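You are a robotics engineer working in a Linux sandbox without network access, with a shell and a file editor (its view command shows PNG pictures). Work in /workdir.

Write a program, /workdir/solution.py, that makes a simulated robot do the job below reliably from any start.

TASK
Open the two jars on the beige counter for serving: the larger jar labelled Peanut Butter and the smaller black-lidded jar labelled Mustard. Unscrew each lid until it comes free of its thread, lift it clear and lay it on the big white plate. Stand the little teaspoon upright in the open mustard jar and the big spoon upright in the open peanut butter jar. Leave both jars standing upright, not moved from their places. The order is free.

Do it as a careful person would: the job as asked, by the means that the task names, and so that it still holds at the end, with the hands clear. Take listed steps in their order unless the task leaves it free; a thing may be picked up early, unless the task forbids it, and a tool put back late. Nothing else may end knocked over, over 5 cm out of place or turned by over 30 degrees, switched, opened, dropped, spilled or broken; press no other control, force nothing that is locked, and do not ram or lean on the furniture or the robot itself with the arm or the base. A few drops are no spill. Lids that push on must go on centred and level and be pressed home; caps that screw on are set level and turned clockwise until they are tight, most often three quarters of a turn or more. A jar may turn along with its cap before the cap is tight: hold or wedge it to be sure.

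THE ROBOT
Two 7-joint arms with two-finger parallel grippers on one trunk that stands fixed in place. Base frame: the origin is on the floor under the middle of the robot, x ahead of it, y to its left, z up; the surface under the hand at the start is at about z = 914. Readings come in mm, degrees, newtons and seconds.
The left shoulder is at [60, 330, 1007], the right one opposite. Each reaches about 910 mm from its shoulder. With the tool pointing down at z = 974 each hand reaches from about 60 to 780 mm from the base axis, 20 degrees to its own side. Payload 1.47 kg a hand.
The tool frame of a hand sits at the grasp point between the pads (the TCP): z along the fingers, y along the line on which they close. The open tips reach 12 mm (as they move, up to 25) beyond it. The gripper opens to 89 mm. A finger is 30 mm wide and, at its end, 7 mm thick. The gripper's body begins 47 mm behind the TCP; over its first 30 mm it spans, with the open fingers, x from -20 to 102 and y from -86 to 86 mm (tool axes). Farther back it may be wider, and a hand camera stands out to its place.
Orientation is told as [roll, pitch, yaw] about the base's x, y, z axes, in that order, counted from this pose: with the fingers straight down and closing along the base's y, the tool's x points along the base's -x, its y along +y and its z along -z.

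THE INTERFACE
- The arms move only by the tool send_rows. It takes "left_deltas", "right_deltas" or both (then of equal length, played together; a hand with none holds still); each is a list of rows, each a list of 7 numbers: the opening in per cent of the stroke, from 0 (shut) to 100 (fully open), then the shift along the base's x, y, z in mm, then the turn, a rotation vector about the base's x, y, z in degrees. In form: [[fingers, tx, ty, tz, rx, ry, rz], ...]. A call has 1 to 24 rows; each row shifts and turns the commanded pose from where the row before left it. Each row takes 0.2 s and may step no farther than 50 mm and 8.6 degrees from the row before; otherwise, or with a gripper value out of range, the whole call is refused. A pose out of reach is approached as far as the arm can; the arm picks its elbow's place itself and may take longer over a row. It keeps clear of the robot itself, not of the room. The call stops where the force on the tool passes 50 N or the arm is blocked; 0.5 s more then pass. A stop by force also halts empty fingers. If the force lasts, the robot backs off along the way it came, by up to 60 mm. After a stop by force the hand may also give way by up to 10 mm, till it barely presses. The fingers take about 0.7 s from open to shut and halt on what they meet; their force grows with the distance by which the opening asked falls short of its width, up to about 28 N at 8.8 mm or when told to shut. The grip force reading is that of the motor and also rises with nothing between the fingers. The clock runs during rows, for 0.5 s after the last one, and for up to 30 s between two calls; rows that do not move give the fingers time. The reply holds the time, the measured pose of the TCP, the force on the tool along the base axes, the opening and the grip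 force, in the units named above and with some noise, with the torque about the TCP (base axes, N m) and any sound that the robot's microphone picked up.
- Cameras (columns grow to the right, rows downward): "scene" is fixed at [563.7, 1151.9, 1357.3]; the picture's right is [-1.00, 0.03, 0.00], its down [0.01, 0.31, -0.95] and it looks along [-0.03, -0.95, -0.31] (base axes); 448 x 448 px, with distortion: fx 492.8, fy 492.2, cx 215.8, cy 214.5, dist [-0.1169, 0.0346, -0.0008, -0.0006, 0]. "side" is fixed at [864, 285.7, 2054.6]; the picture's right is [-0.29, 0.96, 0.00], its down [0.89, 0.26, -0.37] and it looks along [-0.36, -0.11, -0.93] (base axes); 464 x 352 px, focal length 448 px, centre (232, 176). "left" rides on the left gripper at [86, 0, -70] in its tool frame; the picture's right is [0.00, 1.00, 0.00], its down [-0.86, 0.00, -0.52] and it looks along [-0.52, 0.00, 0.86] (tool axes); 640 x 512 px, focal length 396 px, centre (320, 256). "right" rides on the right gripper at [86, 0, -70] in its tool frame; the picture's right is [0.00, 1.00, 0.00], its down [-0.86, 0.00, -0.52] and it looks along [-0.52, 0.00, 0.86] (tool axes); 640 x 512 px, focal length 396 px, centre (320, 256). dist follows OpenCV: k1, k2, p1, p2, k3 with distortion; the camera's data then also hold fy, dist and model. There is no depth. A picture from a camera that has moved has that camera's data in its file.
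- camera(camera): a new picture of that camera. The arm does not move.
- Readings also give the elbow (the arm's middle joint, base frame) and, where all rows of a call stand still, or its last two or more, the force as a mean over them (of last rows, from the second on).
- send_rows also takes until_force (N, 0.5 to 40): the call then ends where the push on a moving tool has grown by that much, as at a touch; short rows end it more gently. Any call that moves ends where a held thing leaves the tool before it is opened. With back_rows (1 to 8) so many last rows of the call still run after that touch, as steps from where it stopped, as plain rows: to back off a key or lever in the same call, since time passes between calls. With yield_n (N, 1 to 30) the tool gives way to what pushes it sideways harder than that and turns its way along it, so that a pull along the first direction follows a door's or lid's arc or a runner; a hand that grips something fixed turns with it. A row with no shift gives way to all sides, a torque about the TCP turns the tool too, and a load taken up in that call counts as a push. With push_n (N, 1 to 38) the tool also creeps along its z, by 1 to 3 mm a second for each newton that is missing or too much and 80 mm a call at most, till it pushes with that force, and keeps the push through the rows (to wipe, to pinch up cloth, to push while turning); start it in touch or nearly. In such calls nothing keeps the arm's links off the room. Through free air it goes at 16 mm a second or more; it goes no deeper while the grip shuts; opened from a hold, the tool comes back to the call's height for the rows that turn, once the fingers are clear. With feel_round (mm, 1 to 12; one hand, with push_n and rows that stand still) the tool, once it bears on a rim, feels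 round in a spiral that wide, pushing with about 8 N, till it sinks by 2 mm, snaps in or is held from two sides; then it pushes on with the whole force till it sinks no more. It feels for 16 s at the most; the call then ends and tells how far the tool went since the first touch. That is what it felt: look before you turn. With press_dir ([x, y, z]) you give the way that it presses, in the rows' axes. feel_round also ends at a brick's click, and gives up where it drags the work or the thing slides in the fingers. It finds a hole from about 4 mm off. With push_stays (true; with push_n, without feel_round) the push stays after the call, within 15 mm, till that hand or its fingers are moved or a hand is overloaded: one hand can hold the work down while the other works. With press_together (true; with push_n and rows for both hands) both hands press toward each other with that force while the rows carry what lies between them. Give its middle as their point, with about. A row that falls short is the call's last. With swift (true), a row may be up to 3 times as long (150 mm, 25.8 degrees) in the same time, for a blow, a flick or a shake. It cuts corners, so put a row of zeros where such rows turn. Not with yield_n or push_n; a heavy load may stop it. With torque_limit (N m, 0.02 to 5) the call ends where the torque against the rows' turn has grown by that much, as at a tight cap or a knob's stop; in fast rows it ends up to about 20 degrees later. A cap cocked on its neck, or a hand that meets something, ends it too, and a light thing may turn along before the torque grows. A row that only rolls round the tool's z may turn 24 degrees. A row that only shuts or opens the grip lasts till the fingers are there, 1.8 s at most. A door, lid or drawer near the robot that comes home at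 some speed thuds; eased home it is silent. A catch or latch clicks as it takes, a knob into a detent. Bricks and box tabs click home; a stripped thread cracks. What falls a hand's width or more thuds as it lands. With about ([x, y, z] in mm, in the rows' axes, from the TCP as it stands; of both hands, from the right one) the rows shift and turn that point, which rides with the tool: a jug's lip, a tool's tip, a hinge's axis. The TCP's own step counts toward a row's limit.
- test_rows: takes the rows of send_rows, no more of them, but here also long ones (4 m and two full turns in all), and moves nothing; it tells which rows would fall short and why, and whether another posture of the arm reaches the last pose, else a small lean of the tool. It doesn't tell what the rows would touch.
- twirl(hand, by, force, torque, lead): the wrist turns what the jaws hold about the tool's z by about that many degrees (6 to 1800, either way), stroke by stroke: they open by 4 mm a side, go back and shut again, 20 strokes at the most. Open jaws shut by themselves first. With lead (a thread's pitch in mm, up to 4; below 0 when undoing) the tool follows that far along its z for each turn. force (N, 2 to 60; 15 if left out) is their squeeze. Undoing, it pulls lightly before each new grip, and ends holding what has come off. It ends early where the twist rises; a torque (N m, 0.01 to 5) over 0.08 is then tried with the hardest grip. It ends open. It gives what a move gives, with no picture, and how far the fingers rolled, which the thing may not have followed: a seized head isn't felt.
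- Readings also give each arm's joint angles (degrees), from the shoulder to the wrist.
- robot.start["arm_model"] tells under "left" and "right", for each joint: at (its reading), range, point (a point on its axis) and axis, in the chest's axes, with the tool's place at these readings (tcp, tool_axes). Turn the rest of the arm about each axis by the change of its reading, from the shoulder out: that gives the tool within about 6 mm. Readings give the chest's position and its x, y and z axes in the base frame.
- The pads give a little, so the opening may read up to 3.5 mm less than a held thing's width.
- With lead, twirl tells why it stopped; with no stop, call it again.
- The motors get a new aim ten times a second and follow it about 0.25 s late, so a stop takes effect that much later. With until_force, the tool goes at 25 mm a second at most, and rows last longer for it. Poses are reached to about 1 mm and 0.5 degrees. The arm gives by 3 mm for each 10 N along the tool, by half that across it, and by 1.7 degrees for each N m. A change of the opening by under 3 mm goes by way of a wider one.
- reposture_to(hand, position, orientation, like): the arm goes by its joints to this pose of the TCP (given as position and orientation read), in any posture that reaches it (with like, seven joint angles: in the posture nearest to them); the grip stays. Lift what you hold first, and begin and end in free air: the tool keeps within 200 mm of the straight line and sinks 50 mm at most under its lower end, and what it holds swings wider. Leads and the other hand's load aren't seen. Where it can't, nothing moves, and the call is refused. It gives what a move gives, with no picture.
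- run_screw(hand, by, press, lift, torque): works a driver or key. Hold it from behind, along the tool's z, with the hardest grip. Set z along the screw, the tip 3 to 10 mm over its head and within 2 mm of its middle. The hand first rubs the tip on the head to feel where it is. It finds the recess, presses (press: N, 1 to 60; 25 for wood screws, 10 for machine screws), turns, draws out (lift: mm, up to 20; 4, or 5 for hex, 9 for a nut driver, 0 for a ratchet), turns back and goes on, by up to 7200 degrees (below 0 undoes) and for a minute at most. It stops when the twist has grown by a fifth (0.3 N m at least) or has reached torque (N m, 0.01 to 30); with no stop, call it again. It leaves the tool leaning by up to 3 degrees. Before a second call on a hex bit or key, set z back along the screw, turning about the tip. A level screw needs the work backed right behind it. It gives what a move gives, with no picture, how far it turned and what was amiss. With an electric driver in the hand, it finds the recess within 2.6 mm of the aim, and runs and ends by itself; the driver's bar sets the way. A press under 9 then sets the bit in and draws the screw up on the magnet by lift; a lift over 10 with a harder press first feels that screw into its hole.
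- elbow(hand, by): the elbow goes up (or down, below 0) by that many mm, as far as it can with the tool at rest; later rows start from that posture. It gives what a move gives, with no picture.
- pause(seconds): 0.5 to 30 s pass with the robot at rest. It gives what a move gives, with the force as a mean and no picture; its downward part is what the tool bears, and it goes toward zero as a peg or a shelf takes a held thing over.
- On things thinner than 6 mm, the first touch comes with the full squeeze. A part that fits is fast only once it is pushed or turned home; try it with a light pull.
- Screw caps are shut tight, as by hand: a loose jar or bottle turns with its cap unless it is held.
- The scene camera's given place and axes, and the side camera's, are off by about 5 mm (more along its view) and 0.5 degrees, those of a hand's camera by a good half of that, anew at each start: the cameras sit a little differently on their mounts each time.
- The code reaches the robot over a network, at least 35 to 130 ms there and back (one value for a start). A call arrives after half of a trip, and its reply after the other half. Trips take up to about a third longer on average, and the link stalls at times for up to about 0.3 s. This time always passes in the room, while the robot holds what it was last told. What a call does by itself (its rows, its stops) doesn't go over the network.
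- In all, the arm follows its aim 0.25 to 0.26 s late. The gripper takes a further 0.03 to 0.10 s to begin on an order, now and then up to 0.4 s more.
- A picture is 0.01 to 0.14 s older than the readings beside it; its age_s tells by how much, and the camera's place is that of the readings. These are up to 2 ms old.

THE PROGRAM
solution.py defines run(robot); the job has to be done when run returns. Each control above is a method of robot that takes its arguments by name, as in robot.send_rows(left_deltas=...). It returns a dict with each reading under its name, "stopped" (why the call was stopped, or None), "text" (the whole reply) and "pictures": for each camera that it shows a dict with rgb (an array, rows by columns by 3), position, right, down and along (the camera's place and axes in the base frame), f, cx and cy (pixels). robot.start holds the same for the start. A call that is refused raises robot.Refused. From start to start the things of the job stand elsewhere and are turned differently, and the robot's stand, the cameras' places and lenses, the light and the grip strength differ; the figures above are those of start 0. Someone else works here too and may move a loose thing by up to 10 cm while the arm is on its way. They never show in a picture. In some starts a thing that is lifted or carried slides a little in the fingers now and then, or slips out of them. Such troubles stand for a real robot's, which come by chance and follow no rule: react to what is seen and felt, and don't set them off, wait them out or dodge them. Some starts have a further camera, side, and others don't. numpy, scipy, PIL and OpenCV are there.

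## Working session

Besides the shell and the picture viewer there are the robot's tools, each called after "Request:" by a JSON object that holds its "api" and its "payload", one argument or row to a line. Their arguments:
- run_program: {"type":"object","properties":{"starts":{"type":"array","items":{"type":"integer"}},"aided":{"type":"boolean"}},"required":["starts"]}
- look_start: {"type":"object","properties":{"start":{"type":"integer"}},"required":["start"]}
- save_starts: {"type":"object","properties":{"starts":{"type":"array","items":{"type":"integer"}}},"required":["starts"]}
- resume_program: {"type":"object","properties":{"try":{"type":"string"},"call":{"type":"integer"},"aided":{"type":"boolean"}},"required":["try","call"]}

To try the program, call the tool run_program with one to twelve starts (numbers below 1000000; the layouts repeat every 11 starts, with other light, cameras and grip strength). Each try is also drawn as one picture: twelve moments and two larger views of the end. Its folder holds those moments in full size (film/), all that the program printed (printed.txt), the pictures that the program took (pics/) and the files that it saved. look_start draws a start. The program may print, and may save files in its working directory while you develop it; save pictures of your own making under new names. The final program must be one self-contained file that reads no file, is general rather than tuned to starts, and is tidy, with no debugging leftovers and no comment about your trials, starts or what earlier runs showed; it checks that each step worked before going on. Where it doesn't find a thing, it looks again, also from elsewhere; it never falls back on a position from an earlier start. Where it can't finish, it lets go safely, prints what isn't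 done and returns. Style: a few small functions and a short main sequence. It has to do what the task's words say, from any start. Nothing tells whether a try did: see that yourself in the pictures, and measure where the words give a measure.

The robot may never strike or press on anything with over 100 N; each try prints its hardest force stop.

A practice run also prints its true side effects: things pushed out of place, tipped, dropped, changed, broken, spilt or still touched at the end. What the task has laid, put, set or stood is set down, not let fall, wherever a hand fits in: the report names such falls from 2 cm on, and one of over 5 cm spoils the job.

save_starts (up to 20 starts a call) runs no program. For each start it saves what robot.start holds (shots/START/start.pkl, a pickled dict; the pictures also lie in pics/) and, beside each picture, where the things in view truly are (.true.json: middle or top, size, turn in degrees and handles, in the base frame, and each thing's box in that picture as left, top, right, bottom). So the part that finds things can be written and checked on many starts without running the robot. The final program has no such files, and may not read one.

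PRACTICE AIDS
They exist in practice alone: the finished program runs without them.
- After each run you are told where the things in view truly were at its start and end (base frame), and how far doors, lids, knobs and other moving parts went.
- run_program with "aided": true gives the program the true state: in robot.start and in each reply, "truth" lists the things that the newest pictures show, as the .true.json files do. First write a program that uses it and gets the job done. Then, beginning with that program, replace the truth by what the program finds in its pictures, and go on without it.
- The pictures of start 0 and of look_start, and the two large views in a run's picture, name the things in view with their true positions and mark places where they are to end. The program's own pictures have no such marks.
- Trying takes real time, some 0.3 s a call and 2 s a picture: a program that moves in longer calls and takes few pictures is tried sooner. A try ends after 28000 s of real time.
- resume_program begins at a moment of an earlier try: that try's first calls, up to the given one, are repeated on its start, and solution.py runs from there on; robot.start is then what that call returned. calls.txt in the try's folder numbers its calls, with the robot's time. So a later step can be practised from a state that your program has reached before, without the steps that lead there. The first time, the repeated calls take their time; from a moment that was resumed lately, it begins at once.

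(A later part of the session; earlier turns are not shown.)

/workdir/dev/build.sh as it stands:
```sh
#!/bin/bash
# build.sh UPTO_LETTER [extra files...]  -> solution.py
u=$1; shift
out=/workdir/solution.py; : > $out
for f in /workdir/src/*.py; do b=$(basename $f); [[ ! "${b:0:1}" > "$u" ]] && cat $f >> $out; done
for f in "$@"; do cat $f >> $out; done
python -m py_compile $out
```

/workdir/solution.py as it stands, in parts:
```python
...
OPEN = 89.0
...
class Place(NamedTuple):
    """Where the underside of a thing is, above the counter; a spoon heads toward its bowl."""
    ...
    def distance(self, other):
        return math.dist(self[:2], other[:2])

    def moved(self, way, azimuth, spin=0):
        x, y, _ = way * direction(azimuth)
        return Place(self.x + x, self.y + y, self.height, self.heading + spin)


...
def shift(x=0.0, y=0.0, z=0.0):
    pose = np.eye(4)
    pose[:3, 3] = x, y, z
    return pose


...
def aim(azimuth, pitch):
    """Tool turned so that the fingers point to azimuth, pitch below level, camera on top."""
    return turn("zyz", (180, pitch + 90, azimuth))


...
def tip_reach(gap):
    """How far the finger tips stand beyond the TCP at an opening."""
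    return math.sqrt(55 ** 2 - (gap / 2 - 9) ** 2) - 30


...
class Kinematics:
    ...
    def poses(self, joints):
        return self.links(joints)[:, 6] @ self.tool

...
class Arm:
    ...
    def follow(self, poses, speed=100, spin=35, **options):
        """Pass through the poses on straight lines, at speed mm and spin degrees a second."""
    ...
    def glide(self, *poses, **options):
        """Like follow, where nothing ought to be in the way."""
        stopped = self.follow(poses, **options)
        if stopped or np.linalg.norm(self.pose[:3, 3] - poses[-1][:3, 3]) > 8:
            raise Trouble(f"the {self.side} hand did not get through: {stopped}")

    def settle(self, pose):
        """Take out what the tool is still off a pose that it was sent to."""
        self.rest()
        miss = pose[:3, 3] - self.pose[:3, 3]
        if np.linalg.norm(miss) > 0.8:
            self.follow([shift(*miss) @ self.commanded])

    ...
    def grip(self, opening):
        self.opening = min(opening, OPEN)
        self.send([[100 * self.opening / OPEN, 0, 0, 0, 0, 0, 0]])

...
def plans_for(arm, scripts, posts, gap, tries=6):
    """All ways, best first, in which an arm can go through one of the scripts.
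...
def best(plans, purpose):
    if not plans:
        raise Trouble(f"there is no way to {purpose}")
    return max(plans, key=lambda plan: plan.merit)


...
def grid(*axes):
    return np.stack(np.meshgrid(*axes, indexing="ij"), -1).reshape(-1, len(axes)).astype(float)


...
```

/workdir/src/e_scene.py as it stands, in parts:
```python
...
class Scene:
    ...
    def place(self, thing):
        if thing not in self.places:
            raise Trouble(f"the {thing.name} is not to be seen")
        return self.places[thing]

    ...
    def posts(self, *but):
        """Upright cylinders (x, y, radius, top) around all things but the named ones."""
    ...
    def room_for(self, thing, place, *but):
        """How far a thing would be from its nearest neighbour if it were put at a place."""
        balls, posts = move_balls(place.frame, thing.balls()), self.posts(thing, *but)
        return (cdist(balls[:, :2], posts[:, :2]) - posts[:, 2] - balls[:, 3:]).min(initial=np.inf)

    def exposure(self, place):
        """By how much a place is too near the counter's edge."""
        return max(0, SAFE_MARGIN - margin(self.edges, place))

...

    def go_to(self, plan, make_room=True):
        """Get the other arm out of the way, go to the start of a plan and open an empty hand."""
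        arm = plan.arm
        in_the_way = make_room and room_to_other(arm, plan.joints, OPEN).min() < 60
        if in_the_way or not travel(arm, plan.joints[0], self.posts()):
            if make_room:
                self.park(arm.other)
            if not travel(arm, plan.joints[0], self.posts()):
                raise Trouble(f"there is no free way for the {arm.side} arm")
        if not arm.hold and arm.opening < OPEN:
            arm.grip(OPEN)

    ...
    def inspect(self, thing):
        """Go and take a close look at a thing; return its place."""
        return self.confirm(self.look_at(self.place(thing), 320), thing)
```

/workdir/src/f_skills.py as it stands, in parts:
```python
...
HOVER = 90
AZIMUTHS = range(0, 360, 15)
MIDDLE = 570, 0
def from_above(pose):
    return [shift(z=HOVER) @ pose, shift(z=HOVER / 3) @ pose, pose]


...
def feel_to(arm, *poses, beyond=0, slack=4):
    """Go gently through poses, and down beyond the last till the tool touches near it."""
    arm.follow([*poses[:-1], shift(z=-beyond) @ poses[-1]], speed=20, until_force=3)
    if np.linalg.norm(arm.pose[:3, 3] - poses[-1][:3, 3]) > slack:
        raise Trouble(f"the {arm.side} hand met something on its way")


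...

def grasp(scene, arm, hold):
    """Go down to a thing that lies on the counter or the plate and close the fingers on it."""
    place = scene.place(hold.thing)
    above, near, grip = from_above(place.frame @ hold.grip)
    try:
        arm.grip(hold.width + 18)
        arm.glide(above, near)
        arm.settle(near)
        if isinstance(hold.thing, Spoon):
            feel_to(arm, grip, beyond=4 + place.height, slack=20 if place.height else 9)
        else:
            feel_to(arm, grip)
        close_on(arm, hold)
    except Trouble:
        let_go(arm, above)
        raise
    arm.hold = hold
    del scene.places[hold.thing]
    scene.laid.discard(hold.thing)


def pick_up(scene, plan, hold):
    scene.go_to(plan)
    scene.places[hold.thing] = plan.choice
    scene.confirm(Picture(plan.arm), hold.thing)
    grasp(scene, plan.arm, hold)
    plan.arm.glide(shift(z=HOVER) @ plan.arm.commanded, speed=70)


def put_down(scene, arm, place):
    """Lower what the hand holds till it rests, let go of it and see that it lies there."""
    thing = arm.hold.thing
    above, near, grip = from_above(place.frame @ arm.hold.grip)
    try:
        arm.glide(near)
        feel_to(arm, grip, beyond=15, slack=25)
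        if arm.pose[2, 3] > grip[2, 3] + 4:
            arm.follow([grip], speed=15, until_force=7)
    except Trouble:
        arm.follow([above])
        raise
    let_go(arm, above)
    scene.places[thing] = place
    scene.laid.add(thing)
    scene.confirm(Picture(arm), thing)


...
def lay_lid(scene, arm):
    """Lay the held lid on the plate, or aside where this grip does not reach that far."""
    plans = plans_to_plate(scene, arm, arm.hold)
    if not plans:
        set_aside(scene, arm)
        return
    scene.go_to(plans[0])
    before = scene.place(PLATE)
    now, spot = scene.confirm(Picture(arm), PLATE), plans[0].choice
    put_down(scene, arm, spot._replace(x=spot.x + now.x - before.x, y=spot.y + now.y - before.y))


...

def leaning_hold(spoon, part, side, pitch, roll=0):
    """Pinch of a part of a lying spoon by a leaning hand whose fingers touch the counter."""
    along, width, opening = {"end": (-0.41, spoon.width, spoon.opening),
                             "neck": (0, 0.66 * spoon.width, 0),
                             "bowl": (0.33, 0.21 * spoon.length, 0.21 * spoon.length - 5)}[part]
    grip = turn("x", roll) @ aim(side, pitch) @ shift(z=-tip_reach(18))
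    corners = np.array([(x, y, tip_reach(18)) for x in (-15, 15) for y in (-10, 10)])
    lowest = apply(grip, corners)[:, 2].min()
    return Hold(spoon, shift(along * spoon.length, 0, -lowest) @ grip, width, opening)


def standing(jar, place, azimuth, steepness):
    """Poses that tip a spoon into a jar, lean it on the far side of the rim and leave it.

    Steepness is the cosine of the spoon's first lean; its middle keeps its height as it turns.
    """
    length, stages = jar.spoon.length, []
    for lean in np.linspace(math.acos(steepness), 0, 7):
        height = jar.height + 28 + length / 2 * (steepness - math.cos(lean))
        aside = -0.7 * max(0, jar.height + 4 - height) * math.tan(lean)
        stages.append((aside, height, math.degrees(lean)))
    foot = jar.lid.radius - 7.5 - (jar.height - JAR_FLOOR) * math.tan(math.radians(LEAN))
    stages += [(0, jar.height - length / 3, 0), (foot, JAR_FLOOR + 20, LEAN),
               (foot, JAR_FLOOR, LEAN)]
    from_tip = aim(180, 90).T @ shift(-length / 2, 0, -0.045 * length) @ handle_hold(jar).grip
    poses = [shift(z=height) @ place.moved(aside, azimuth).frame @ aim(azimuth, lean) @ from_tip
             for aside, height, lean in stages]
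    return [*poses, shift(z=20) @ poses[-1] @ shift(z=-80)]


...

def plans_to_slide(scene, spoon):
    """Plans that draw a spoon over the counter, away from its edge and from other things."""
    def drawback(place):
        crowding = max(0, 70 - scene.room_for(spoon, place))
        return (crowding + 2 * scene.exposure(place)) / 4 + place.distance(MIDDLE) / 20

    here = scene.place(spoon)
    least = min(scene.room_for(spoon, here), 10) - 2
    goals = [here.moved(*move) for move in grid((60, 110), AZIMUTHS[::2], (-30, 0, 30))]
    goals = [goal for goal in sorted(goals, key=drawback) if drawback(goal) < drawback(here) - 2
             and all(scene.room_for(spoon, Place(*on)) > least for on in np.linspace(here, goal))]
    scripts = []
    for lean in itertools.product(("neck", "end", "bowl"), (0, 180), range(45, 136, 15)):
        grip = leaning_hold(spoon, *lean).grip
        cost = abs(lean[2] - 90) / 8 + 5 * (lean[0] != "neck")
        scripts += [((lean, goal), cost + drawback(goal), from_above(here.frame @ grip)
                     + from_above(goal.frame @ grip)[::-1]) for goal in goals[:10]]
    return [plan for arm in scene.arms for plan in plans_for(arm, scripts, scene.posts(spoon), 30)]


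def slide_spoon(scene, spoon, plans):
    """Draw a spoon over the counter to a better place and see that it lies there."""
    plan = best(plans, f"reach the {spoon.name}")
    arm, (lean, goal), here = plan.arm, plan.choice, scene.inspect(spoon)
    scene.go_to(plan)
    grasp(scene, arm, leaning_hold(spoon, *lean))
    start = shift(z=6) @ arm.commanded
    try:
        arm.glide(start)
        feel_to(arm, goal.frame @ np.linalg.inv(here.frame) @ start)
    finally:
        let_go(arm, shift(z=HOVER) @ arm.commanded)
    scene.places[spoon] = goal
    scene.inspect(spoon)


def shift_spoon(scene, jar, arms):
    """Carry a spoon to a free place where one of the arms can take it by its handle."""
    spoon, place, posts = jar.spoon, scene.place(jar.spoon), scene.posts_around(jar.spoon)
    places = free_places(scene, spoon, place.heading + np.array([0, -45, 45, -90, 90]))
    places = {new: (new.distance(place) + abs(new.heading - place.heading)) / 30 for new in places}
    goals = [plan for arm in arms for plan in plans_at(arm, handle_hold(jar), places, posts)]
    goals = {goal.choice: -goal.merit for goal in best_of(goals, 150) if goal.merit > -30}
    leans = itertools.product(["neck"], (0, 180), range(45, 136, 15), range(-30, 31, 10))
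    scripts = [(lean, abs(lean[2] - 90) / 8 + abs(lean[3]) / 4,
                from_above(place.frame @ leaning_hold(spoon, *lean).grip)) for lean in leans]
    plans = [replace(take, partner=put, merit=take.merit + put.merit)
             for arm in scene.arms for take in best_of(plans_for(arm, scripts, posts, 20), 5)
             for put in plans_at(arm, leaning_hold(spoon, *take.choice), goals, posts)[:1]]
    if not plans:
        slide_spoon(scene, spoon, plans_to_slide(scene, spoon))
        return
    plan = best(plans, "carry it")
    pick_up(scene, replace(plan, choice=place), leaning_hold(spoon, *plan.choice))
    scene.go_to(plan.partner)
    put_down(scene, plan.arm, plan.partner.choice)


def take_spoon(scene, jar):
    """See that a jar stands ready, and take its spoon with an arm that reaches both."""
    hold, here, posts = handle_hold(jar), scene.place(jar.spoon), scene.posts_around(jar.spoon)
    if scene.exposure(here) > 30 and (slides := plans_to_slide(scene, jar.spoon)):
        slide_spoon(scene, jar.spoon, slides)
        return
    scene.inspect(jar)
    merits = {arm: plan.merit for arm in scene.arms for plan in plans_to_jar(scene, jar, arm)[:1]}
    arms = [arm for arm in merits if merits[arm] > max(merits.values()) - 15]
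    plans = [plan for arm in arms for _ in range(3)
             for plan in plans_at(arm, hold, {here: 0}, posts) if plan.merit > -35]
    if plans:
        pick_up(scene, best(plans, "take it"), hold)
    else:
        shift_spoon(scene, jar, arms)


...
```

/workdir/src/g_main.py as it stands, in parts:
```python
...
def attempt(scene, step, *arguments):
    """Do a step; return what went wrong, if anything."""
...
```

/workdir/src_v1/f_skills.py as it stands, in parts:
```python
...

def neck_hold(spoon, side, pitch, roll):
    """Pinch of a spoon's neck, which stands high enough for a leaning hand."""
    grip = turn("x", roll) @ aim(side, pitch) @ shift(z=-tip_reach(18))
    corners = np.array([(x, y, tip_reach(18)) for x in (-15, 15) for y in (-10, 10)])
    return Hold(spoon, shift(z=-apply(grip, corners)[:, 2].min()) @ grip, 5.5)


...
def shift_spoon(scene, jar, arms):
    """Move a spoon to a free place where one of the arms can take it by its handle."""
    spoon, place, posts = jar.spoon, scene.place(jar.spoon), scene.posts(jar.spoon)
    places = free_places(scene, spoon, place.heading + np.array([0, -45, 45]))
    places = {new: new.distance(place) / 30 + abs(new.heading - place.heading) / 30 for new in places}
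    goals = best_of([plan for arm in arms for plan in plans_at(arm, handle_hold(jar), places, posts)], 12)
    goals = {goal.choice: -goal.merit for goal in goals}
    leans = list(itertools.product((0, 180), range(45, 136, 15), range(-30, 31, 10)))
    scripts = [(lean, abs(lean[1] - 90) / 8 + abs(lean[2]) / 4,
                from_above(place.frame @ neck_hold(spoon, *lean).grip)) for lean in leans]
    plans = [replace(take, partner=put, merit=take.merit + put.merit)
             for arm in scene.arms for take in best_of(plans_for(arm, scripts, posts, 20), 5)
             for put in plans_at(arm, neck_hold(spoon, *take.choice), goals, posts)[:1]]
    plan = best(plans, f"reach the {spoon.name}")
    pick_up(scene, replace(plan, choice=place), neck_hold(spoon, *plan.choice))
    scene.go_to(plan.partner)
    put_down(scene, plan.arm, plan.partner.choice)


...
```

```bash
cd /workdir; export OMP_NUM_THREADS=1 OPENBLAS_NUM_THREADS=1; python - <<'E'
def sub(path, old, new):
    s=open(path).read(); assert s.count(old)==1,(path,old,s.count(old)); open(path,'w').write(s.replace(old,new))
f='src/f_skills.py'
old=open('bak/src_040/f_skills.py').read(); s=open(f).read()
def part(t,a,b): return t[t.index(a):t.index(b)]
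s=s.replace(part(s,'def grasp','def put_down'),part(old,'def pick_up','def put_down'))
s=s.replace(part(s,'def leaning_hold','def standing'),part(old,'def neck_hold','def standing'))
s=s.replace(part(s,'def plans_to_slide','def take_spoon'),'''def plans_to_slide(scene, spoon):
    """Plans that draw a spoon, by its end or its bowl, away from the edge and from other things."""
    def drawback(place):
        crowding = max(0, 70 - scene.room_for(spoon, place))
        return (crowding + 2 * scene.exposure(place)) / 4 + place.distance(MIDDLE) / 20

    here, scripts = scene.place(spoon), []
    least = min(scene.room_for(spoon, here), 15) - 2
    goals = {goal: drawback(goal) for move in grid((50, 80, 110), AZIMUTHS)
             if drawback(goal := here.moved(*move)) < drawback(here) - 2
             and all(scene.room_for(spoon, Place(*on)) > least for on in np.linspace(here, goal))}
    for along, azimuth, pitch in grid((-0.42, 0.31), AZIMUTHS[::2], (90, 70, 50)):
        touch = (shift(along * spoon.length) @ aim(azimuth, pitch)
                 @ shift(15 * (pitch < 90), 0, -tip_reach(0)))
        scripts += [(goal, goals[goal] - pitch / 8,
                     from_above(here.frame @ touch) + from_above(goal.frame @ touch)[::-1])
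                    for goal in sorted(goals, key=goals.get)[:6]]
    return [plan for arm in scene.arms for plan in plans_for(arm, scripts, scene.posts(spoon), 0)]


def slide_spoon(scene, spoon, plan):
    """Draw a spoon over the counter with the shut finger tips and see that it has followed."""
    arm, (above, near, start, end, _, away) = plan.arm, plan.poses
    arm.grip(0)
    scene.go_to(plan, opening=0)
    try:
        arm.glide(above, near)
        arm.settle(near)
        feel_to(arm, start, slack=16)
        arm.follow([end @ np.linalg.inv(start) @ arm.commanded], speed=30,
                   push_n=4, press_dir=[0, 0, -1])
    finally:
        arm.commanded = arm.pose
        arm.follow([shift(z=HOVER) @ arm.pose])
    scene.places[spoon] = plan.choice
    scene.inspect(spoon)


'''+part(old,'def shift_spoon','def take_spoon'))
s=s.replace("(above, near, start, end, _, away) = plan.arm, plan.poses","(above, near, start, end) = plan.arm, plan.poses[:4]")
open(f,'w').write(s)
sub(f,'''    plan = best(plans, f"reach the {spoon.name}")
    pick_up(scene, replace(plan, choice=place), neck_hold(spoon, *plan.choice))
    scene.go_to(plan.partner)
    put_down(scene, plan.arm, plan.partner.choice)
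''','''    if not plans:
        slide_spoon(scene, spoon, best(plans_to_slide(scene, spoon), f"reach the {spoon.name}"))
        return
    plan = best(plans, "carry it")
    pick_up(scene, replace(plan, choice=place), neck_hold(spoon, *plan.choice))
    scene.go_to(plan.partner)
    put_down(scene, plan.arm, plan.partner.choice)
''')
sub(f,"        slide_spoon(scene, jar.spoon, slides)\n","        slide_spoon(scene, jar.spoon, best(slides, \"slide it\"))\n")
sub(f,"(0, 180), range(45, 136, 15), range(-30, 31, 10)))","(0, 180), range(45, 106, 15), range(-30, 31, 10)))")
sub('src/e_scene.py','def go_to(self, plan, make_room=True):','def go_to(self, plan, make_room=True, opening=OPEN):')
sub('src/e_scene.py','''arm.opening < OPEN:
            arm.grip(OPEN)''','''arm.opening < opening:
            arm.grip(opening)''')
E
dev/build.sh g; awk 'length>100' solution.py; wc -l solution.py
timeout 560 python dev/fake2.py $(seq 0 2 50) > /tmp/f1.txt 2>&1 & timeout 560 python dev/fake2.py $(seq 1 2 51) > /tmp/f2.txt 2>&1; wait; cat /tmp/f1.txt /tmp/f2.txt | cut -c1-330
```

```text
1476 solution.py
0 OK   teaspoon [487.0, -183.0, 0.0, 1.0] musta at [-79.  36.] cpu 12 shift 1 [] 0 {}
2 OK   big spoon [344.0, -214.0, 0.0, 20.0] peanu at [24. 46.] cpu 19 shift 1 ['left [394.0, -214.0, 0.0, 20.0] merit -63.4', 'right [471.0, -193.0, 0.0, 20.0] merit -21.5'] 2 {}
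4 OK   teaspoon [689.0, 186.0, 0.0, 172.0] plate at [-180.  -80.] cpu 12 shift 1 [] 0 {}
6 OK   teaspoon [414.0, -83.0, 0.0, 355.0] musta at [ 41. -38.] cpu 10 shift 0 ['left [509.0, -28.0, 0.0, 355.0] merit 1.2'] 1 {}
8 FAIL big spoon [546.0, -198.0, 0.0, 93.0] peanu at [-10. -55.] cpu 12 shift 6 [] 0 {'there is no way to reach the big spoon': 6}
10 OK   teaspoon [386.0, -187.0, 0.0, 185.0] musta at [ 16. -37.] cpu 9 shift 0 ['right [481.0, -242.0, 0.0, 185.0] merit -6.4'] 1 {}
12 OK   big spoon [432.0, -145.0, 0.0, 41.0] musta at [-58. -51.] cpu 13 shift 1 ['left [489.0, -88.0, 0.0, 41.0] merit -21.1'] 1 {}
14 OK   teaspoon [616.0, -262.0, 0.0, 231.0] musta at [-84. -34.] cpu 10 shift 1 [] 0 {}
16 OK   teaspoon [434.0, -330.0, 0.0, 142.0] musta at [  5. -41.] cpu 7 shift 0 ['right [511.0, -408.0, 0.0, 142.0] merit -25.8'] 1 {}
18 OK   teaspoon [462.0, -109.0, 0.0, 341.0] musta at [-89.  23.] cpu 12 shift 1 [] 0 {}
20 OK   big spoon [676.0, -4.0, 0.0, 292.0] plate at [ 24. 147.] cpu 12 shift 1 ['left [566.0, -4.0, 0.0, 292.0] merit 8.1'] 1 {}
22 OK   teaspoon [586.0, 98.0, 0.0, 247.0] plate at [-53. 140.] cpu 12 shift 1 ['left [531.0, 3.0, 0.0, 247.0] merit -8.6'] 1 {}
24 OK   big spoon [411.0, -146.0, 0.0, 136.0] peanu at [32. 53.] cpu 12 shift 1 [] 0 {}
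26 FAIL teaspoon [462.0, 79.0, 0.0, 61.0] musta at [ 54. -51.] cpu 29 shift 6 ['right [487.0, 122.0, 0.0, 61.0] merit -25.8'] 1 {'there is no way to reach the teaspoon': 6}
28 OK   teaspoon [492.0, -120.0, 0.0, 124.0] musta at [19. 36.] cpu 4 shift 0 [] 0 {}
30 OK   big spoon [531.0, -264.0, 0.0, 182.0] peanu at [-72. -55.] cpu 7 shift 1 [] 0 {}
32 OK   big spoon [329.0, -114.0, 0.0, 247.0] musta at [19. 49.] cpu 14 shift 0 ['left [358.0, -8.0, 0.0, 247.0] merit -64.5', 'right [464.0, 20.0, 0.0, 247.0] merit -2.9'] 2 {}
34 OK   big spoon [593.0, 182.0, 0.0, 62.0] plate at [ -89. -156.] cpu 8 shift 1 [] 0 {}
36 OK   big spoon [471.0, 297.0, 0.0, 315.0] peanu at [50. 58.] cpu 8 shift 0 ['right [499.0, 190.0, 0.0, 315.0] merit -11.7'] 1 {}
38 OK   teaspoon [464.0, -343.0, 0.0, 45.0] musta at [28. 40.] cpu 8 shift 0 ['right [574.0, -343.0, 0.0, 45.0] merit -11.1'] 1 {}
40 OK   teaspoon [417.0, -70.0, 0.0, 249.0] musta at [  0. -34.] cpu 10 shift 0 ['left [523.0, -42.0, 0.0, 249.0] merit -6.7'] 1 {}
42 OK   teaspoon [553.0, -330.0, 0.0, 298.0] musta at [ 5. 34.] cpu 12 shift 1 ['left [475.0, -350.0, 0.0, 298.0] merit -16.7'] 1 {}
44 OK   big spoon [470.0, 134.0, 0.0, 108.0] peanu at [ -2. -53.] cpu 9 shift 1 ['right [470.0, 24.0, 0.0, 108.0] merit -19.2'] 1 {}
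46 OK   teaspoon [382.0, -222.0, 0.0, 336.0] musta at [ 39. -62.] cpu 14 shift 1 ['right [451.0, -262.0, 0.0, 336.0] merit -42.9'] 1 {}
48 OK   teaspoon [721.0, 265.0, 0.0, 65.0] plate at [  45. -154.] cpu 4 shift 0 [] 0 {}
50 OK   teaspoon [434.0, -90.0, 0.0, 40.0] musta at [ -8. -38.] cpu 18 shift 1 ['left [511.0, -12.0, 0.0, 40.0] merit -19.1'] 1 {}
1 OK   teaspoon [780.0, -113.0, 0.0, 184.0] plate at [  81. -149.] cpu 11 shift 1 [] 0 {}
3 OK   big spoon [587.0, 260.0, 0.0, 202.0] peanu at [ 21. -54.] cpu 10 shift 1 ['left [532.0, 165.0, 0.0, 202.0] merit -6.9'] 1 {}
5 OK   teaspoon [508.0, 167.0, 0.0, 16.0] plate at [  85. -138.] cpu 4 shift 0 [] 0 {}
7 OK   teaspoon [430.0, -61.0, 0.0, 58.0] musta at [-21.  40.] cpu 10 shift 0 ['left [525.0, -6.0, 0.0, 58.0] merit 0.7'] 1 {}
9 OK   teaspoon [526.0, -293.0, 0.0, 23.0] musta at [ 44. -46.] cpu 4 shift 0 [] 0 {}
11 OK   big spoon [485.0, 83.0, 0.0, 294.0] peanu at [-45.  60.] cpu 9 shift 1 [] 0 {}
13 OK   teaspoon [808.0, -78.0, 0.0, 28.0] plate at [ 15. 152.] cpu 15 shift 2 ['right [753.0, -174.0, 0.0, 28.0] merit -16.3'] 1 {}
15 OK   teaspoon [443.0, 68.0, 0.0, 7.0] musta at [93. 22.] cpu 11 shift 0 ['right [521.0, -9.0, 0.0, 7.0] merit 7.1'] 1 {}
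17 OK   teaspoon [400.0, -144.0, 0.0, 77.0] musta at [ 31. -47.] cpu 24 shift 1 ['left [400.0, -34.0, 0.0, 77.0] merit -72.1', 'left [495.0, 21.0, 0.0, 77.0] merit -2.9'] 2 {}
19 OK   teaspoon [691.0, -257.0, 0.0, 157.0] peanu at [103. -13.] cpu 9 shift 1 [] 0 {}
21 OK   teaspoon [426.0, -158.0, 0.0, 40.0] musta at [-40.  44.] cpu 13 shift 1 [] 0 {}
23 OK   teaspoon [446.0, -263.0, 0.0, 225.0] musta at [-14. -46.] cpu 9 shift 0 ['right [556.0, -263.0, 0.0, 225.0] merit -12.3'] 1 {}
25 OK   big spoon [585.0, 404.0, 0.0, 283.0] peanu at [ 90. -60.] cpu 4 shift 0 [] 0 {}
27 OK   teaspoon [515.0, -367.0, 0.0, 109.0] musta at [87. 34.] cpu 4 shift 0 [] 0 {}
29 OK   big spoon [465.0, 129.0, 0.0, 137.0] peanu at [42. 51.] cpu 11 shift 1 [] 0 {}
31 OK   teaspoon [362.0, -48.0, 0.0, 153.0] peanu at [ 10. -53.] cpu 9 shift 0 ['right [457.0, -103.0, 0.0, 153.0] merit -14.3'] 1 {}
33 OK   teaspoon [447.0, -174.0, 0.0, 212.0] musta at [ 20. -43.] cpu 9 shift 0 ['right [504.0, -231.0, 0.0, 212.0] merit -4.3'] 1 {}
35 FAIL big spoon [375.0, -224.0, 0.0, 61.0] peanu at [42. 51.] cpu 41 shift 6 [] 0 {'there is no way to reach the big spoon': 6}
37 OK   teaspoon [602.0, 157.0, 0.0, 252.0] musta at [ 75. -48.] cpu 10 shift 1 [] 0 {}
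39 OK   teaspoon [461.0, -189.0, 0.0, 62.0] musta at [54. 38.] cpu 9 shift 0 ['right [567.0, -161.0, 0.0, 62.0] merit -2.0'] 1 {}
41 OK   teaspoon [603.0, -29.0, 0.0, 145.0] plate at [   4. -143.] cpu 13 shift 1 ['left [526.0, -50.0, 0.0, 145.0] merit -17.2'] 1 {}
43 OK   teaspoon [455.0, -140.0, 0.0, 211.0] musta at [ 81. -36.] cpu 5 shift 0 [] 0 {}
45 OK   teaspoon [590.0, 136.0, 0.0, 38.0] plate at [  12. -144.] cpu 13 shift 1 ['right [521.0, 176.0, 0.0, 38.0] merit -12.8'] 1 {}
47 OK   teaspoon [559.0, -205.0, 0.0, 220.0] musta at [-82.  31.] cpu 11 shift 1 [] 0 {}
49 OK   teaspoon [495.0, -290.0, 0.0, 284.0] musta at [ -5. -40.] cpu 11 shift 1 ['left [550.0, -195.0, 0.0, 284.0] merit -14.4'] 1 {}
51 OK   teaspoon [420.0, -46.0, 0.0, 130.0] musta at [13. 34.] cpu 10 shift 0 ['right [526.0, -17.0, 0.0, 130.0] merit 1.4'] 1 {}
```

```bash
cd /workdir; export OMP_NUM_THREADS=1 OPENBLAS_NUM_THREADS=1; python - <<'E'
def sub(path, old, new):
    s=open(path).read(); assert s.count(old)==1,(path,old,s.count(old)); open(path,'w').write(s.replace(old,new))
f='src/f_skills.py'
sub(f,'''    least = min(scene.room_for(spoon, here), 15) - 2
    goals = {goal: drawback(goal) for move in grid((50, 80, 110), AZIMUTHS)
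             if drawback(goal := here.moved(*move)) < drawback(here) - 2
             and all(scene.room_for(spoon, Place(*on)) > least for on in np.linspace(here, goal))}
''','''    least = min(scene.room_for(spoon, here), 15) - 5
    goals = [here.moved(way, here.heading + to) for way, to in grid((50, 100, 150, 200), AZIMUTHS)]
    goals = {goal: drawback(goal) + goal.distance(here) / 25 for goal in goals
             if drawback(goal) < drawback(here) - 2
             and all(scene.room_for(spoon, Place(*on)) > least for on in np.linspace(here, goal))}
''')
E
dev/build.sh g; awk 'length>100' solution.py
timeout 570 python dev/fake2.py 8 26 $(seq 52 2 130) > /tmp/f1.txt 2>&1 & timeout 570 python dev/fake2.py 35 2 17 $(seq 53 2 131) > /tmp/f2.txt 2>&1; wait; cat /tmp/f1.txt /tmp/f2.txt | cut -c1-330 | awk '$2!="OK" || $1<40 || /\] [2-9] {/'; cat /tmp/f1.txt /tmp/f2.txt | wc -l
```

```text
8 OK   big spoon [546.0, -198.0, 0.0, 93.0] peanu at [-10. -55.] cpu 8 shift 1 ['right [555.0, -397.0, 0.0, 93.0] merit -26.6'] 1 {}
26 OK   teaspoon [462.0, 79.0, 0.0, 61.0] musta at [ 54. -51.] cpu 15 shift 1 ['right [486.0, 122.0, 0.0, 61.0] merit -27.4'] 1 {}
35 FAIL big spoon [375.0, -224.0, 0.0, 61.0] peanu at [42. 51.] cpu 55 shift 6 [] 0 {'there is no way to reach the big spoon': 6}
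2 OK   big spoon [344.0, -214.0, 0.0, 20.0] peanu at [24. 46.] cpu 8 shift 0 ['left [532.0, -146.0, 0.0, 20.0] merit -18.3'] 1 {}
17 OK   teaspoon [400.0, -144.0, 0.0, 77.0] musta at [ 31. -47.] cpu 16 shift 0 ['left [444.0, 51.0, 0.0, 77.0] merit -41.7', 'right [532.0, 5.0, 0.0, 77.0] merit -4.3'] 2 {}
59 FAIL teaspoon [507.0, 136.0, 0.0, 44.0] musta at [ -6. -43.] cpu 23 shift 6 [] 0 {'there is no way to reach the teaspoon': 6}
67 OK   teaspoon [393.0, -173.0, 0.0, 82.0] musta at [-43. -36.] cpu 17 shift 0 ['left [414.0, -25.0, 0.0, 82.0] merit -51.9', 'left [507.0, 13.0, 0.0, 82.0] merit -6.9'] 2 {}
95 FAIL teaspoon [349.0, 127.0, 0.0, 280.0] peanu at [16. 48.] cpu 32 shift 6 [] 0 {'there is no way to reach the teaspoon': 6}
85
```

```bash
cd /workdir; cat > dev/e8.py <<'E'


# ---- practice only: puts each spoon against its jar before the program proper goes for it
def crowd(scene, jar):
    spoon = jar.spoon; here = scene.inspect(spoon); at = scene.inspect(jar); scripts = []
    for side in (-90, 90):
        for off in (-15, 0, 15):
            goal = at.moved(jar.radius + 9, here.heading + side).moved(off, here.heading)._replace(heading=here.heading)
            if any(scene.room_for(spoon, Place(*on)) < -4 for on in np.linspace(here, goal)): continue
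            for along, azimuth, pitch in grid((-0.42, 0.31), AZIMUTHS[::2], (90, 70, 50)):
                touch = shift(along * spoon.length) @ aim(azimuth, pitch) @ shift(15 * (pitch < 90), 0, -tip_reach(0))
                scripts.append((goal, -pitch / 8 + abs(off) / 3, from_above(here.frame @ touch) + from_above(goal.frame @ touch)[::-1]))
    slide_spoon(scene, spoon, best([p for arm in scene.arms for p in plans_for(arm, scripts, scene.posts(spoon), 0)], 'crowd'))
_pursue = pursue
def pursue(scene, work, is_done, jar):
    if work == work_on_spoon and not is_done(scene, jar):
        attempt(scene, crowd, jar)
        print('CROWDED', np.round(scene.places.get(jar.spoon, 0)), np.round(scene.place(jar)))
    _pursue(scene, work, is_done, jar)
E
dev/build.sh g dev/logpics.py dev/trace.py dev/e8.py
```

```text
(no output)
```

Request:
{"api": "run_program", "payload": {
  "starts": [4,3,6],
  "aided": true
}}

```text
start 4: the program ran to its end; ended at 632 s after 324 calls; force stops 0; side effects: none; picture: runs/046_start4/film.png
truly, at the start (base frame, mm): peanut butter jar middle [564.0, 266.0, 969.0], turned -27.0 degrees; dinner plate middle [879.0, 240.0, 926.0], turned 161.0 degrees; mustard jar middle [533.0, 101.0, 957.0], turned -16.0 degrees; teaspoon middle [573.0, -97.0, 921.0], turned 12.0 degrees; spoon middle [521.0, 456.0, 923.0], turned -90.0 degrees; lid middle [533.0, 101.0, 997.0], turned -16.0 degrees; lid middle [564.0, 266.0, 1017.0], turned -27.0 degrees
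truly, at the end (base frame, mm): peanut butter jar middle [566.0, 266.0, 969.0], turned -27.0 degrees; dinner plate middle [879.0, 241.0, 926.0], turned 161.0 degrees; mustard jar middle [531.0, 103.0, 957.0], turned -15.0 degrees; teaspoon middle [537.0, 114.0, 985.0], turned -164.0 degrees; spoon middle [580.0, 242.0, 1011.0], turned 132.0 degrees
truly, parts that move: utensil drawer slides from 0 (shut) to 380 (open) mm: 0 at the start, 0 to 0 on the way, 0 at the end; cutlery drawer slides from 0 (shut) to 380 (open) mm: 0 at the start, 0 to 0 on the way, 0 at the end
   survey 6 plate:1 big s:1 orang:1 shake:1 peanu:1 musta:1 teasp:1 black:1
[27] plan_unscrewing mustard jar -> <left [255, 45] merit -35.6><right [70, 24] merit -14.0> cpu 6.4 
[146] put_down left [897.0, 280.0, 6.0, 345.0] ->  cpu 0.3 z 1037.9 gap 88.7
[146] plan_unscrewing peanut butter jar -> <left [285, 45] merit -50.6><right [110, 24] merit -26.6> cpu 4.0 
[250] put_down left [847.0, 226.0, 6.0, 30.0] ->  cpu 0.3 z 1034.0 gap 87.3
   near 16 teaspoon err None was off 136
[293] slide_spoon  teaspoon <right [524.0, 62.0, 0.0, 12.0] merit 2.3> !! Trouble('the teaspoon is not where it was taken to be')
Trouble: the teaspoon is not where it was taken to be
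CROWDED [524.  62.   0.  12.] [530. 103.   0.   0.]
   survey 23 plate:1 big s:1 orang:2 shake:1 peanu:1 musta:1 teasp:1 black:1
   STOP right stopped in row 3 (right hand): the held thing left the tool; the commanded pose is now the measured one [588.2 -40.9 954.1]
[365] pick_up  <right [620.0, -35.0, 0.0, 13.0] merit -2.3> hold teaspoon !! Trouble('the right hand did not get through: stopped in row 3 (right hand): the held thing left the tool; the commanded pose is now the measured one')
Trouble: the right hand did not get through: stopped in row 3 (right hand): the held thing left the tool; the commanded pose is now the measured one
   survey 31 plate:1 big s:1 orang:2 shake:1 peanu:1 musta:1 teasp:1 black:0
[443] pick_up <left [608.0, -14.0, 0.0, 31.0] merit -2.6> hold teaspoon ->  cpu 0.4 
[469] stand_spoon mustard jar left ->  cpu 1.1 z 1055.3 gap 88.7
Trouble: there is no way to crowd
CROWDED [521. 456.   0. 270.] [565. 267.   0.   0.]
   survey 42 plate:1 big s:1 orang:2 shake:1 peanu:1 musta:1 black:0
[549] pick_up <left [520.0, 456.0, 0.0, 270.0] merit -1.4> hold big spoon ->  cpu 0.5 
[577] stand_spoon peanut butter jar left ->  cpu 1.5 z 1079.7 gap 88.5
   survey 51 plate:0 shake:1 orang:2 peanu:0 musta:1 black:1
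The job is done.

start 3: the program ran to its end; ended at 838 s after 418 calls; force stops 0; side effects: none; picture: runs/046_start3/film.png
truly, at the start (base frame, mm): peanut butter jar middle [547.0, 302.0, 969.0], turned -29.0 degrees; dinner plate middle [797.0, 179.0, 926.0], turned 81.0 degrees; mustard jar middle [642.0, -176.0, 957.0], turned -12.0 degrees; teaspoon middle [419.0, -318.0, 921.0], turned 35.0 degrees; spoon middle [517.0, 549.0, 923.0], turned 10.0 degrees; lid middle [642.0, -176.0, 997.0], turned -12.0 degrees; lid middle [547.0, 302.0, 1017.0], turned -29.0 degrees
truly, at the end (base frame, mm): peanut butter jar middle [548.0, 302.0, 969.0], turned -26.0 degrees; dinner plate middle [797.0, 179.0, 926.0], turned 81.0 degrees; mustard jar middle [642.0, -177.0, 957.0], turned -12.0 degrees; teaspoon middle [644.0, -163.0, 988.0], turned -105.0 degrees; spoon middle [542.0, 274.0, 1011.0], turned 77.0 degrees
truly, parts that move: utensil drawer slides from 0 (shut) to 380 (open) mm: 0 at the start, 0 to 0 on the way, 0 at the end
5.3 
[161] put_down left [838.0, 198.0, 6.0, 30.0] ->  cpu 0.3 z 1037.5 gap 88.5
[161] plan_unscrewing peanut butter jar -> <left [105, 105] merit -18.8><right [110, 10] merit -9.3> cpu 4.8 
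   REFUSED left
   REFUSED left
[274] put_down left [764.0, 185.0, 6.0, 180.0] ->  cpu 0.4 z 1032.2 gap 87.1
Trouble: there is no way to crowd
CROWDED [ 418. -319.    0.   36.] [ 641. -175.    0.    0.]
   survey 22 teasp:1 big s:2 peanu:3 musta:2 shake:1 plate:2 black:2 orang:1
[368] slide_spoon teaspoon <left [503.0, -135.0, 0.0, 35.0] merit -10.1> ->  cpu 1.1 
   near 24 teaspoon err [2.2 1.4 0.  0.4] was off 0
[392] pick_up  <right [504.0, -141.0, 0.0, 36.0] merit -7.5> hold teaspoon !! Trouble('the right hand has no proper hold of the teaspoon')
Trouble: the right hand has no proper hold of the teaspoon
   survey 31 teasp:1 big s:2 peanu:3 musta:2 shake:1 plate:2 black:3 orang:2
[470] slide_spoon teaspoon <right [514.0, -87.0, 0.0, 38.0] merit -2.2> ->  cpu 0.8 
[496] pick_up <right [508.0, -95.0, 0.0, 39.0] merit -12.9> hold teaspoon ->  cpu 0.9 
[500] stand_spoon  mustard jar right !! Trouble('the right arm was stopped: stopped (right hand): the held thing left the tool; the commanded pose is now the measured one')
Trouble: the right arm was stopped: stopped (right hand): the held thing left the tool; the commanded pose is now the measured one
   survey 40 teasp:1 big s:2 peanu:3 musta:2 shake:1 plate:2 black:2 orang:1
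   near 41 teaspoon err [-5.6 -2.5  0.  -0.5] was off 1
[578] pick_up <right [480.0, -152.0, 0.0, 20.0] merit -13.0> hold teaspoon ->  cpu 0.5 
   REFUSED right
[613] stand_spoon mustard jar right ->  cpu 4.3 z 1056.5 gap 88.8
   near 45 big spoon err None was off 45
[649] slide_spoon  big spoon <left [540.0, 349.0, 0.0, 11.0] merit -1.5> !! Trouble('the big spoon is not where it was taken to be')
Trouble: the big spoon is not where it was taken to be
CROWDED [540. 349.   0.  11.] [549. 302.   0.   0.]
   survey 52 orang:2 big s:2 musta:1 shake:1 plate:2 black:3 peanu:3
[724] pick_up <left [520.0, 390.0, 0.0, 40.0] merit -12.7><left [510, 480, 0.0, 40.0] merit -7.2> hold big spoon ->  cpu 0.6 
[734] put_down left [510.0, 480.0, 0.0, 40.0] ->  cpu 0.4 z 1033.7 gap 88.3
[734] shift_spoon peanut butter jar ->  cpu 2.9 
[757] pick_up <left [510.0, 480.0, 0.0, 41.0] merit -2.6> hold big spoon ->  cpu 0.6 
[783] stand_spoon peanut butter jar left ->  cpu 1.7 z 1078.0 gap 88.6
   survey 64 orang:2 musta:2 shake:1 plate:3 black:2 peanu:3
The job is done.

start 6: the program ran to its end; ended at 722 s after 358 calls; force stops 0; side effects: none; picture: runs/046_start6/film.png
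truly, at the start (base frame, mm): peanut butter jar middle [511.0, 193.0, 969.0], turned -5.0 degrees; dinner plate middle [728.0, 90.0, 926.0], turned 173.0 degrees; mustard jar middle [452.0, -124.0, 957.0], turned -133.0 degrees; teaspoon middle [708.0, -306.0, 921.0], turned 76.0 degrees; spoon middle [555.0, 311.0, 923.0], turned -18.0 degrees; lid middle [452.0, -124.0, 997.0], turned -133.0 degrees; lid middle [511.0, 193.0, 1017.0], turned -5.0 degrees
truly, at the end (base frame, mm): peanut butter jar middle [511.0, 193.0, 969.0], turned -4.0 degrees; dinner plate middle [728.0, 90.0, 926.0], turned 173.0 degrees; mustard jar middle [454.0, -122.0, 957.0], turned -133.0 degrees; teaspoon middle [464.0, -134.0, 987.0], turned 122.0 degrees; spoon middle [526.0, 217.0, 1011.0], turned -130.0 degrees
   survey 6 teasp:3 shake:2 orang:1 musta:1 plate:1 big s:0 black:1 peanu:1
[30] plan_unscrewing mustard jar -> <left [285, 60] merit -27.2><right [110, 16] merit -16.8> cpu 5.4 
[154] put_down left [729.0, 45.0, 6.0, 330.0] ->  cpu 0.3 z 1039.3 gap 88.4
[154] plan_unscrewing peanut butter jar -> <left [15, 105] merit -19.5><right [10, 10] merit -11.9> cpu 5.5 
[271] put_down left [706.0, 115.0, 6.0, 105.0] ->  cpu 0.3 z 1031.5 gap 87.3
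   near 16 teaspoon err None was off 229
[310] slide_spoon  teaspoon <right [488.0, -145.0, 0.0, 77.0] merit -5.3> !! Trouble('the teaspoon is not where it was taken to be')
Trouble: the teaspoon is not where it was taken to be
CROWDED [ 488. -145.    0.   77.] [ 454. -122.    0.    0.]
   survey 23 teasp:4 shake:2 orang:0 musta:2 plate:1 big s:0 black:2 peanu:1
[384] pick_up <right [710.0, -212.0, 0.0, 78.0] merit -1.8> hold teaspoon ->  cpu 0.5 
[410] stand_spoon mustard jar right ->  cpu 1.2 z 1057.1 gap 88.6
   near 28 big spoon err None was off 27
[449] slide_spoon  big spoon <left [526.0, 239.0, 0.0, 342.0] merit 3.5> !! Trouble('the big spoon is not where it was taken to be')
Trouble: the big spoon is not where it was taken to be
CROWDED [526. 239.   0. 342.] [511. 193.   0.   0.]
   survey 35 shake:2 orang:1 musta:2 plate:1 big s:1 black:2 peanu:0
[522] pick_up  <left [530.0, 264.0, 0.0, -1.0] merit -26.3><left [570, 300, 0.0, -46.0] merit -7.0> hold big spoon !! Trouble('the left hand has no proper hold of the big spoon')
[522] shift_spoon  peanut butter jar  !! Trouble('the left hand has no proper hold of the big spoon')
Trouble: the left hand has no proper hold of the big spoon
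   survey 43 shake:0 orang:1 musta:1 plate:1 big s:1 black:1 peanu:1
[592] pick_up <left [531.0, 263.0, 0.0, 12.0] merit -26.1><left [570, 300, 0.0, -33.0] merit -6.7> hold big spoon ->  cpu 0.5 
[604] put_down left [570.0, 300.0, 0.0, -33.0] ->  cpu 0.3 z 1032.0 gap 88.9
[604] shift_spoon peanut butter jar ->  cpu 2.9 
[626] pick_up <left [570.0, 301.0, 0.0, -30.0] merit -1.9> hold big spoon ->  cpu 0.4 
[655] stand_spoon peanut butter jar left ->  cpu 2.1 z 1080.2 gap 88.9
   survey 55 shake:2 orang:0 musta:2 plate:1 black:2 peanu:0
The job is done.
```

```bash
cd /workdir; for d in runs/046*; do echo == $d; cut -c1-220 $d/printed.txt; done
```

```text
== runs/046_start3
   REFUSED left
   survey 6 teasp:1 big s:2 peanu:2 musta:1 shake:1 plate:2 black:1 orang:2
[32] plan_unscrewing mustard jar -> <left [300, 35] merit -52.4><right [100, 16] merit -16.6> cpu 5.3 
[161] put_down left [838.0, 198.0, 6.0, 30.0] ->  cpu 0.3 z 1037.5 gap 88.5
[161] plan_unscrewing peanut butter jar -> <left [105, 105] merit -18.8><right [110, 10] merit -9.3> cpu 4.8 
   REFUSED left
   REFUSED left
[274] put_down left [764.0, 185.0, 6.0, 180.0] ->  cpu 0.4 z 1032.2 gap 87.1
Trouble: there is no way to crowd
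CROWDED [ 418. -319.    0.   36.] [ 641. -175.    0.    0.]
   survey 22 teasp:1 big s:2 peanu:3 musta:2 shake:1 plate:2 black:2 orang:1
[368] slide_spoon teaspoon <left [503.0, -135.0, 0.0, 35.0] merit -10.1> ->  cpu 1.1 
   near 24 teaspoon err [2.2 1.4 0.  0.4] was off 0
[392] pick_up  <right [504.0, -141.0, 0.0, 36.0] merit -7.5> hold teaspoon !! Trouble('the right hand has no proper hold of the teaspoon')
Trouble: the right hand has no proper hold of the teaspoon
   survey 31 teasp:1 big s:2 peanu:3 musta:2 shake:1 plate:2 black:3 orang:2
[470] slide_spoon teaspoon <right [514.0, -87.0, 0.0, 38.0] merit -2.2> ->  cpu 0.8 
[496] pick_up <right [508.0, -95.0, 0.0, 39.0] merit -12.9> hold teaspoon ->  cpu 0.9 
[500] stand_spoon  mustard jar right !! Trouble('the right arm was stopped: stopped (right hand): the held thing left the tool; the commanded pose is now the measured one')
Trouble: the right arm was stopped: stopped (right hand): the held thing left the tool; the commanded pose is now the measured one
   survey 40 teasp:1 big s:2 peanu:3 musta:2 shake:1 plate:2 black:2 orang:1
   near 41 teaspoon err [-5.6 -2.5  0.  -0.5] was off 1
[578] pick_up <right [480.0, -152.0, 0.0, 20.0] merit -13.0> hold teaspoon ->  cpu 0.5 
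   REFUSED right
[613] stand_spoon mustard jar right ->  cpu 4.3 z 1056.5 gap 88.8
   near 45 big spoon err None was off 45
[649] slide_spoon  big spoon <left [540.0, 349.0, 0.0, 11.0] merit -1.5> !! Trouble('the big spoon is not where it was taken to be')
Trouble: the big spoon is not where it was taken to be
CROWDED [540. 349.   0.  11.] [549. 302.   0.   0.]
   survey 52 orang:2 big s:2 musta:1 shake:1 plate:2 black:3 peanu:3
[724] pick_up <left [520.0, 390.0, 0.0, 40.0] merit -12.7><left [510, 480, 0.0, 40.0] merit -7.2> hold big spoon ->  cpu 0.6 
[734] put_down left [510.0, 480.0, 0.0, 40.0] ->  cpu 0.4 z 1033.7 gap 88.3
[734] shift_spoon peanut butter jar ->  cpu 2.9 
[757] pick_up <left [510.0, 480.0, 0.0, 41.0] merit -2.6> hold big spoon ->  cpu 0.6 
[783] stand_spoon peanut butter jar left ->  cpu 1.7 z 1078.0 gap 88.6
   survey 64 orang:2 musta:2 shake:1 plate:3 black:2 peanu:3
The job is done.
== runs/046_start4
   survey 6 plate:1 big s:1 orang:1 shake:1 peanu:1 musta:1 teasp:1 black:1
[27] plan_unscrewing mustard jar -> <left [255, 45] merit -35.6><right [70, 24] merit -14.0> cpu 6.4 
[146] put_down left [897.0, 280.0, 6.0, 345.0] ->  cpu 0.3 z 1037.9 gap 88.7
[146] plan_unscrewing peanut butter jar -> <left [285, 45] merit -50.6><right [110, 24] merit -26.6> cpu 4.0 
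[250] put_down left [847.0, 226.0, 6.0, 30.0] ->  cpu 0.3 z 1034.0 gap 87.3
   near 16 teaspoon err None was off 136
[293] slide_spoon  teaspoon <right [524.0, 62.0, 0.0, 12.0] merit 2.3> !! Trouble('the teaspoon is not where it was taken to be')
Trouble: the teaspoon is not where it was taken to be
CROWDED [524.  62.   0.  12.] [530. 103.   0.   0.]
   survey 23 plate:1 big s:1 orang:2 shake:1 peanu:1 musta:1 teasp:1 black:1
   STOP right stopped in row 3 (right hand): the held thing left the tool; the commanded pose is now the measured one [588.2 -40.9 954.1]
[365] pick_up  <right [620.0, -35.0, 0.0, 13.0] merit -2.3> hold teaspoon !! Trouble('the right hand did not get through: stopped in row 3 (right hand): the held thing left the tool; the commanded pose is now the measure
Trouble: the right hand did not get through: stopped in row 3 (right hand): the held thing left the tool; the commanded pose is now the measured one
   survey 31 plate:1 big s:1 orang:2 shake:1 peanu:1 musta:1 teasp:1 black:0
[443] pick_up <left [608.0, -14.0, 0.0, 31.0] merit -2.6> hold teaspoon ->  cpu 0.4 
[469] stand_spoon mustard jar left ->  cpu 1.1 z 1055.3 gap 88.7
Trouble: there is no way to crowd
CROWDED [521. 456.   0. 270.] [565. 267.   0.   0.]
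   survey 42 plate:1 big s:1 orang:2 shake:1 peanu:1 musta:1 black:0
[549] pick_up <left [520.0, 456.0, 0.0, 270.0] merit -1.4> hold big spoon ->  cpu 0.5 
[577] stand_spoon peanut butter jar left ->  cpu 1.5 z 1079.7 gap 88.5
   survey 51 plate:0 shake:1 orang:2 peanu:0 musta:1 black:1
The job is done.
== runs/046_start6
   survey 6 teasp:3 shake:2 orang:1 musta:1 plate:1 big s:0 black:1 peanu:1
[30] plan_unscrewing mustard jar -> <left [285, 60] merit -27.2><right [110, 16] merit -16.8> cpu 5.4 
[154] put_down left [729.0, 45.0, 6.0, 330.0] ->  cpu 0.3 z 1039.3 gap 88.4
[154] plan_unscrewing peanut butter jar -> <left [15, 105] merit -19.5><right [10, 10] merit -11.9> cpu 5.5 
[271] put_down left [706.0, 115.0, 6.0, 105.0] ->  cpu 0.3 z 1031.5 gap 87.3
   near 16 teaspoon err None was off 229
[310] slide_spoon  teaspoon <right [488.0, -145.0, 0.0, 77.0] merit -5.3> !! Trouble('the teaspoon is not where it was taken to be')
Trouble: the teaspoon is not where it was taken to be
CROWDED [ 488. -145.    0.   77.] [ 454. -122.    0.    0.]
   survey 23 teasp:4 shake:2 orang:0 musta:2 plate:1 big s:0 black:2 peanu:1
[384] pick_up <right [710.0, -212.0, 0.0, 78.0] merit -1.8> hold teaspoon ->  cpu 0.5 
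[410] stand_spoon mustard jar right ->  cpu 1.2 z 1057.1 gap 88.6
   near 28 big spoon err None was off 27
[449] slide_spoon  big spoon <left [526.0, 239.0, 0.0, 342.0] merit 3.5> !! Trouble('the big spoon is not where it was taken to be')
Trouble: the big spoon is not where it was taken to be
CROWDED [526. 239.   0. 342.] [511. 193.   0.   0.]
   survey 35 shake:2 orang:1 musta:2 plate:1 big s:1 black:2 peanu:0
[522] pick_up  <left [530.0, 264.0, 0.0, -1.0] merit -26.3><left [570, 300, 0.0, -46.0] merit -7.0> hold big spoon !! Trouble('the left hand has no proper hold of the big spoon')
[522] shift_spoon  peanut butter jar  !! Trouble('the left hand has no proper hold of the big spoon')
Trouble: the left hand has no proper hold of the big spoon
   survey 43 shake:0 orang:1 musta:1 plate:1 big s:1 black:1 peanu:1
[592] pick_up <left [531.0, 263.0, 0.0, 12.0] merit -26.1><left [570, 300, 0.0, -33.0] merit -6.7> hold big spoon ->  cpu 0.5 
[604] put_down left [570.0, 300.0, 0.0, -33.0] ->  cpu 0.3 z 1032.0 gap 88.9
[604] shift_spoon peanut butter jar ->  cpu 2.9 
[626] pick_up <left [570.0, 301.0, 0.0, -30.0] merit -1.9> hold big spoon ->  cpu 0.4 
[655] stand_spoon peanut butter jar left ->  cpu 2.1 z 1080.2 gap 88.9
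   survey 55 shake:2 orang:0 musta:2 plate:1 black:2 peanu:0
The job is done.
```

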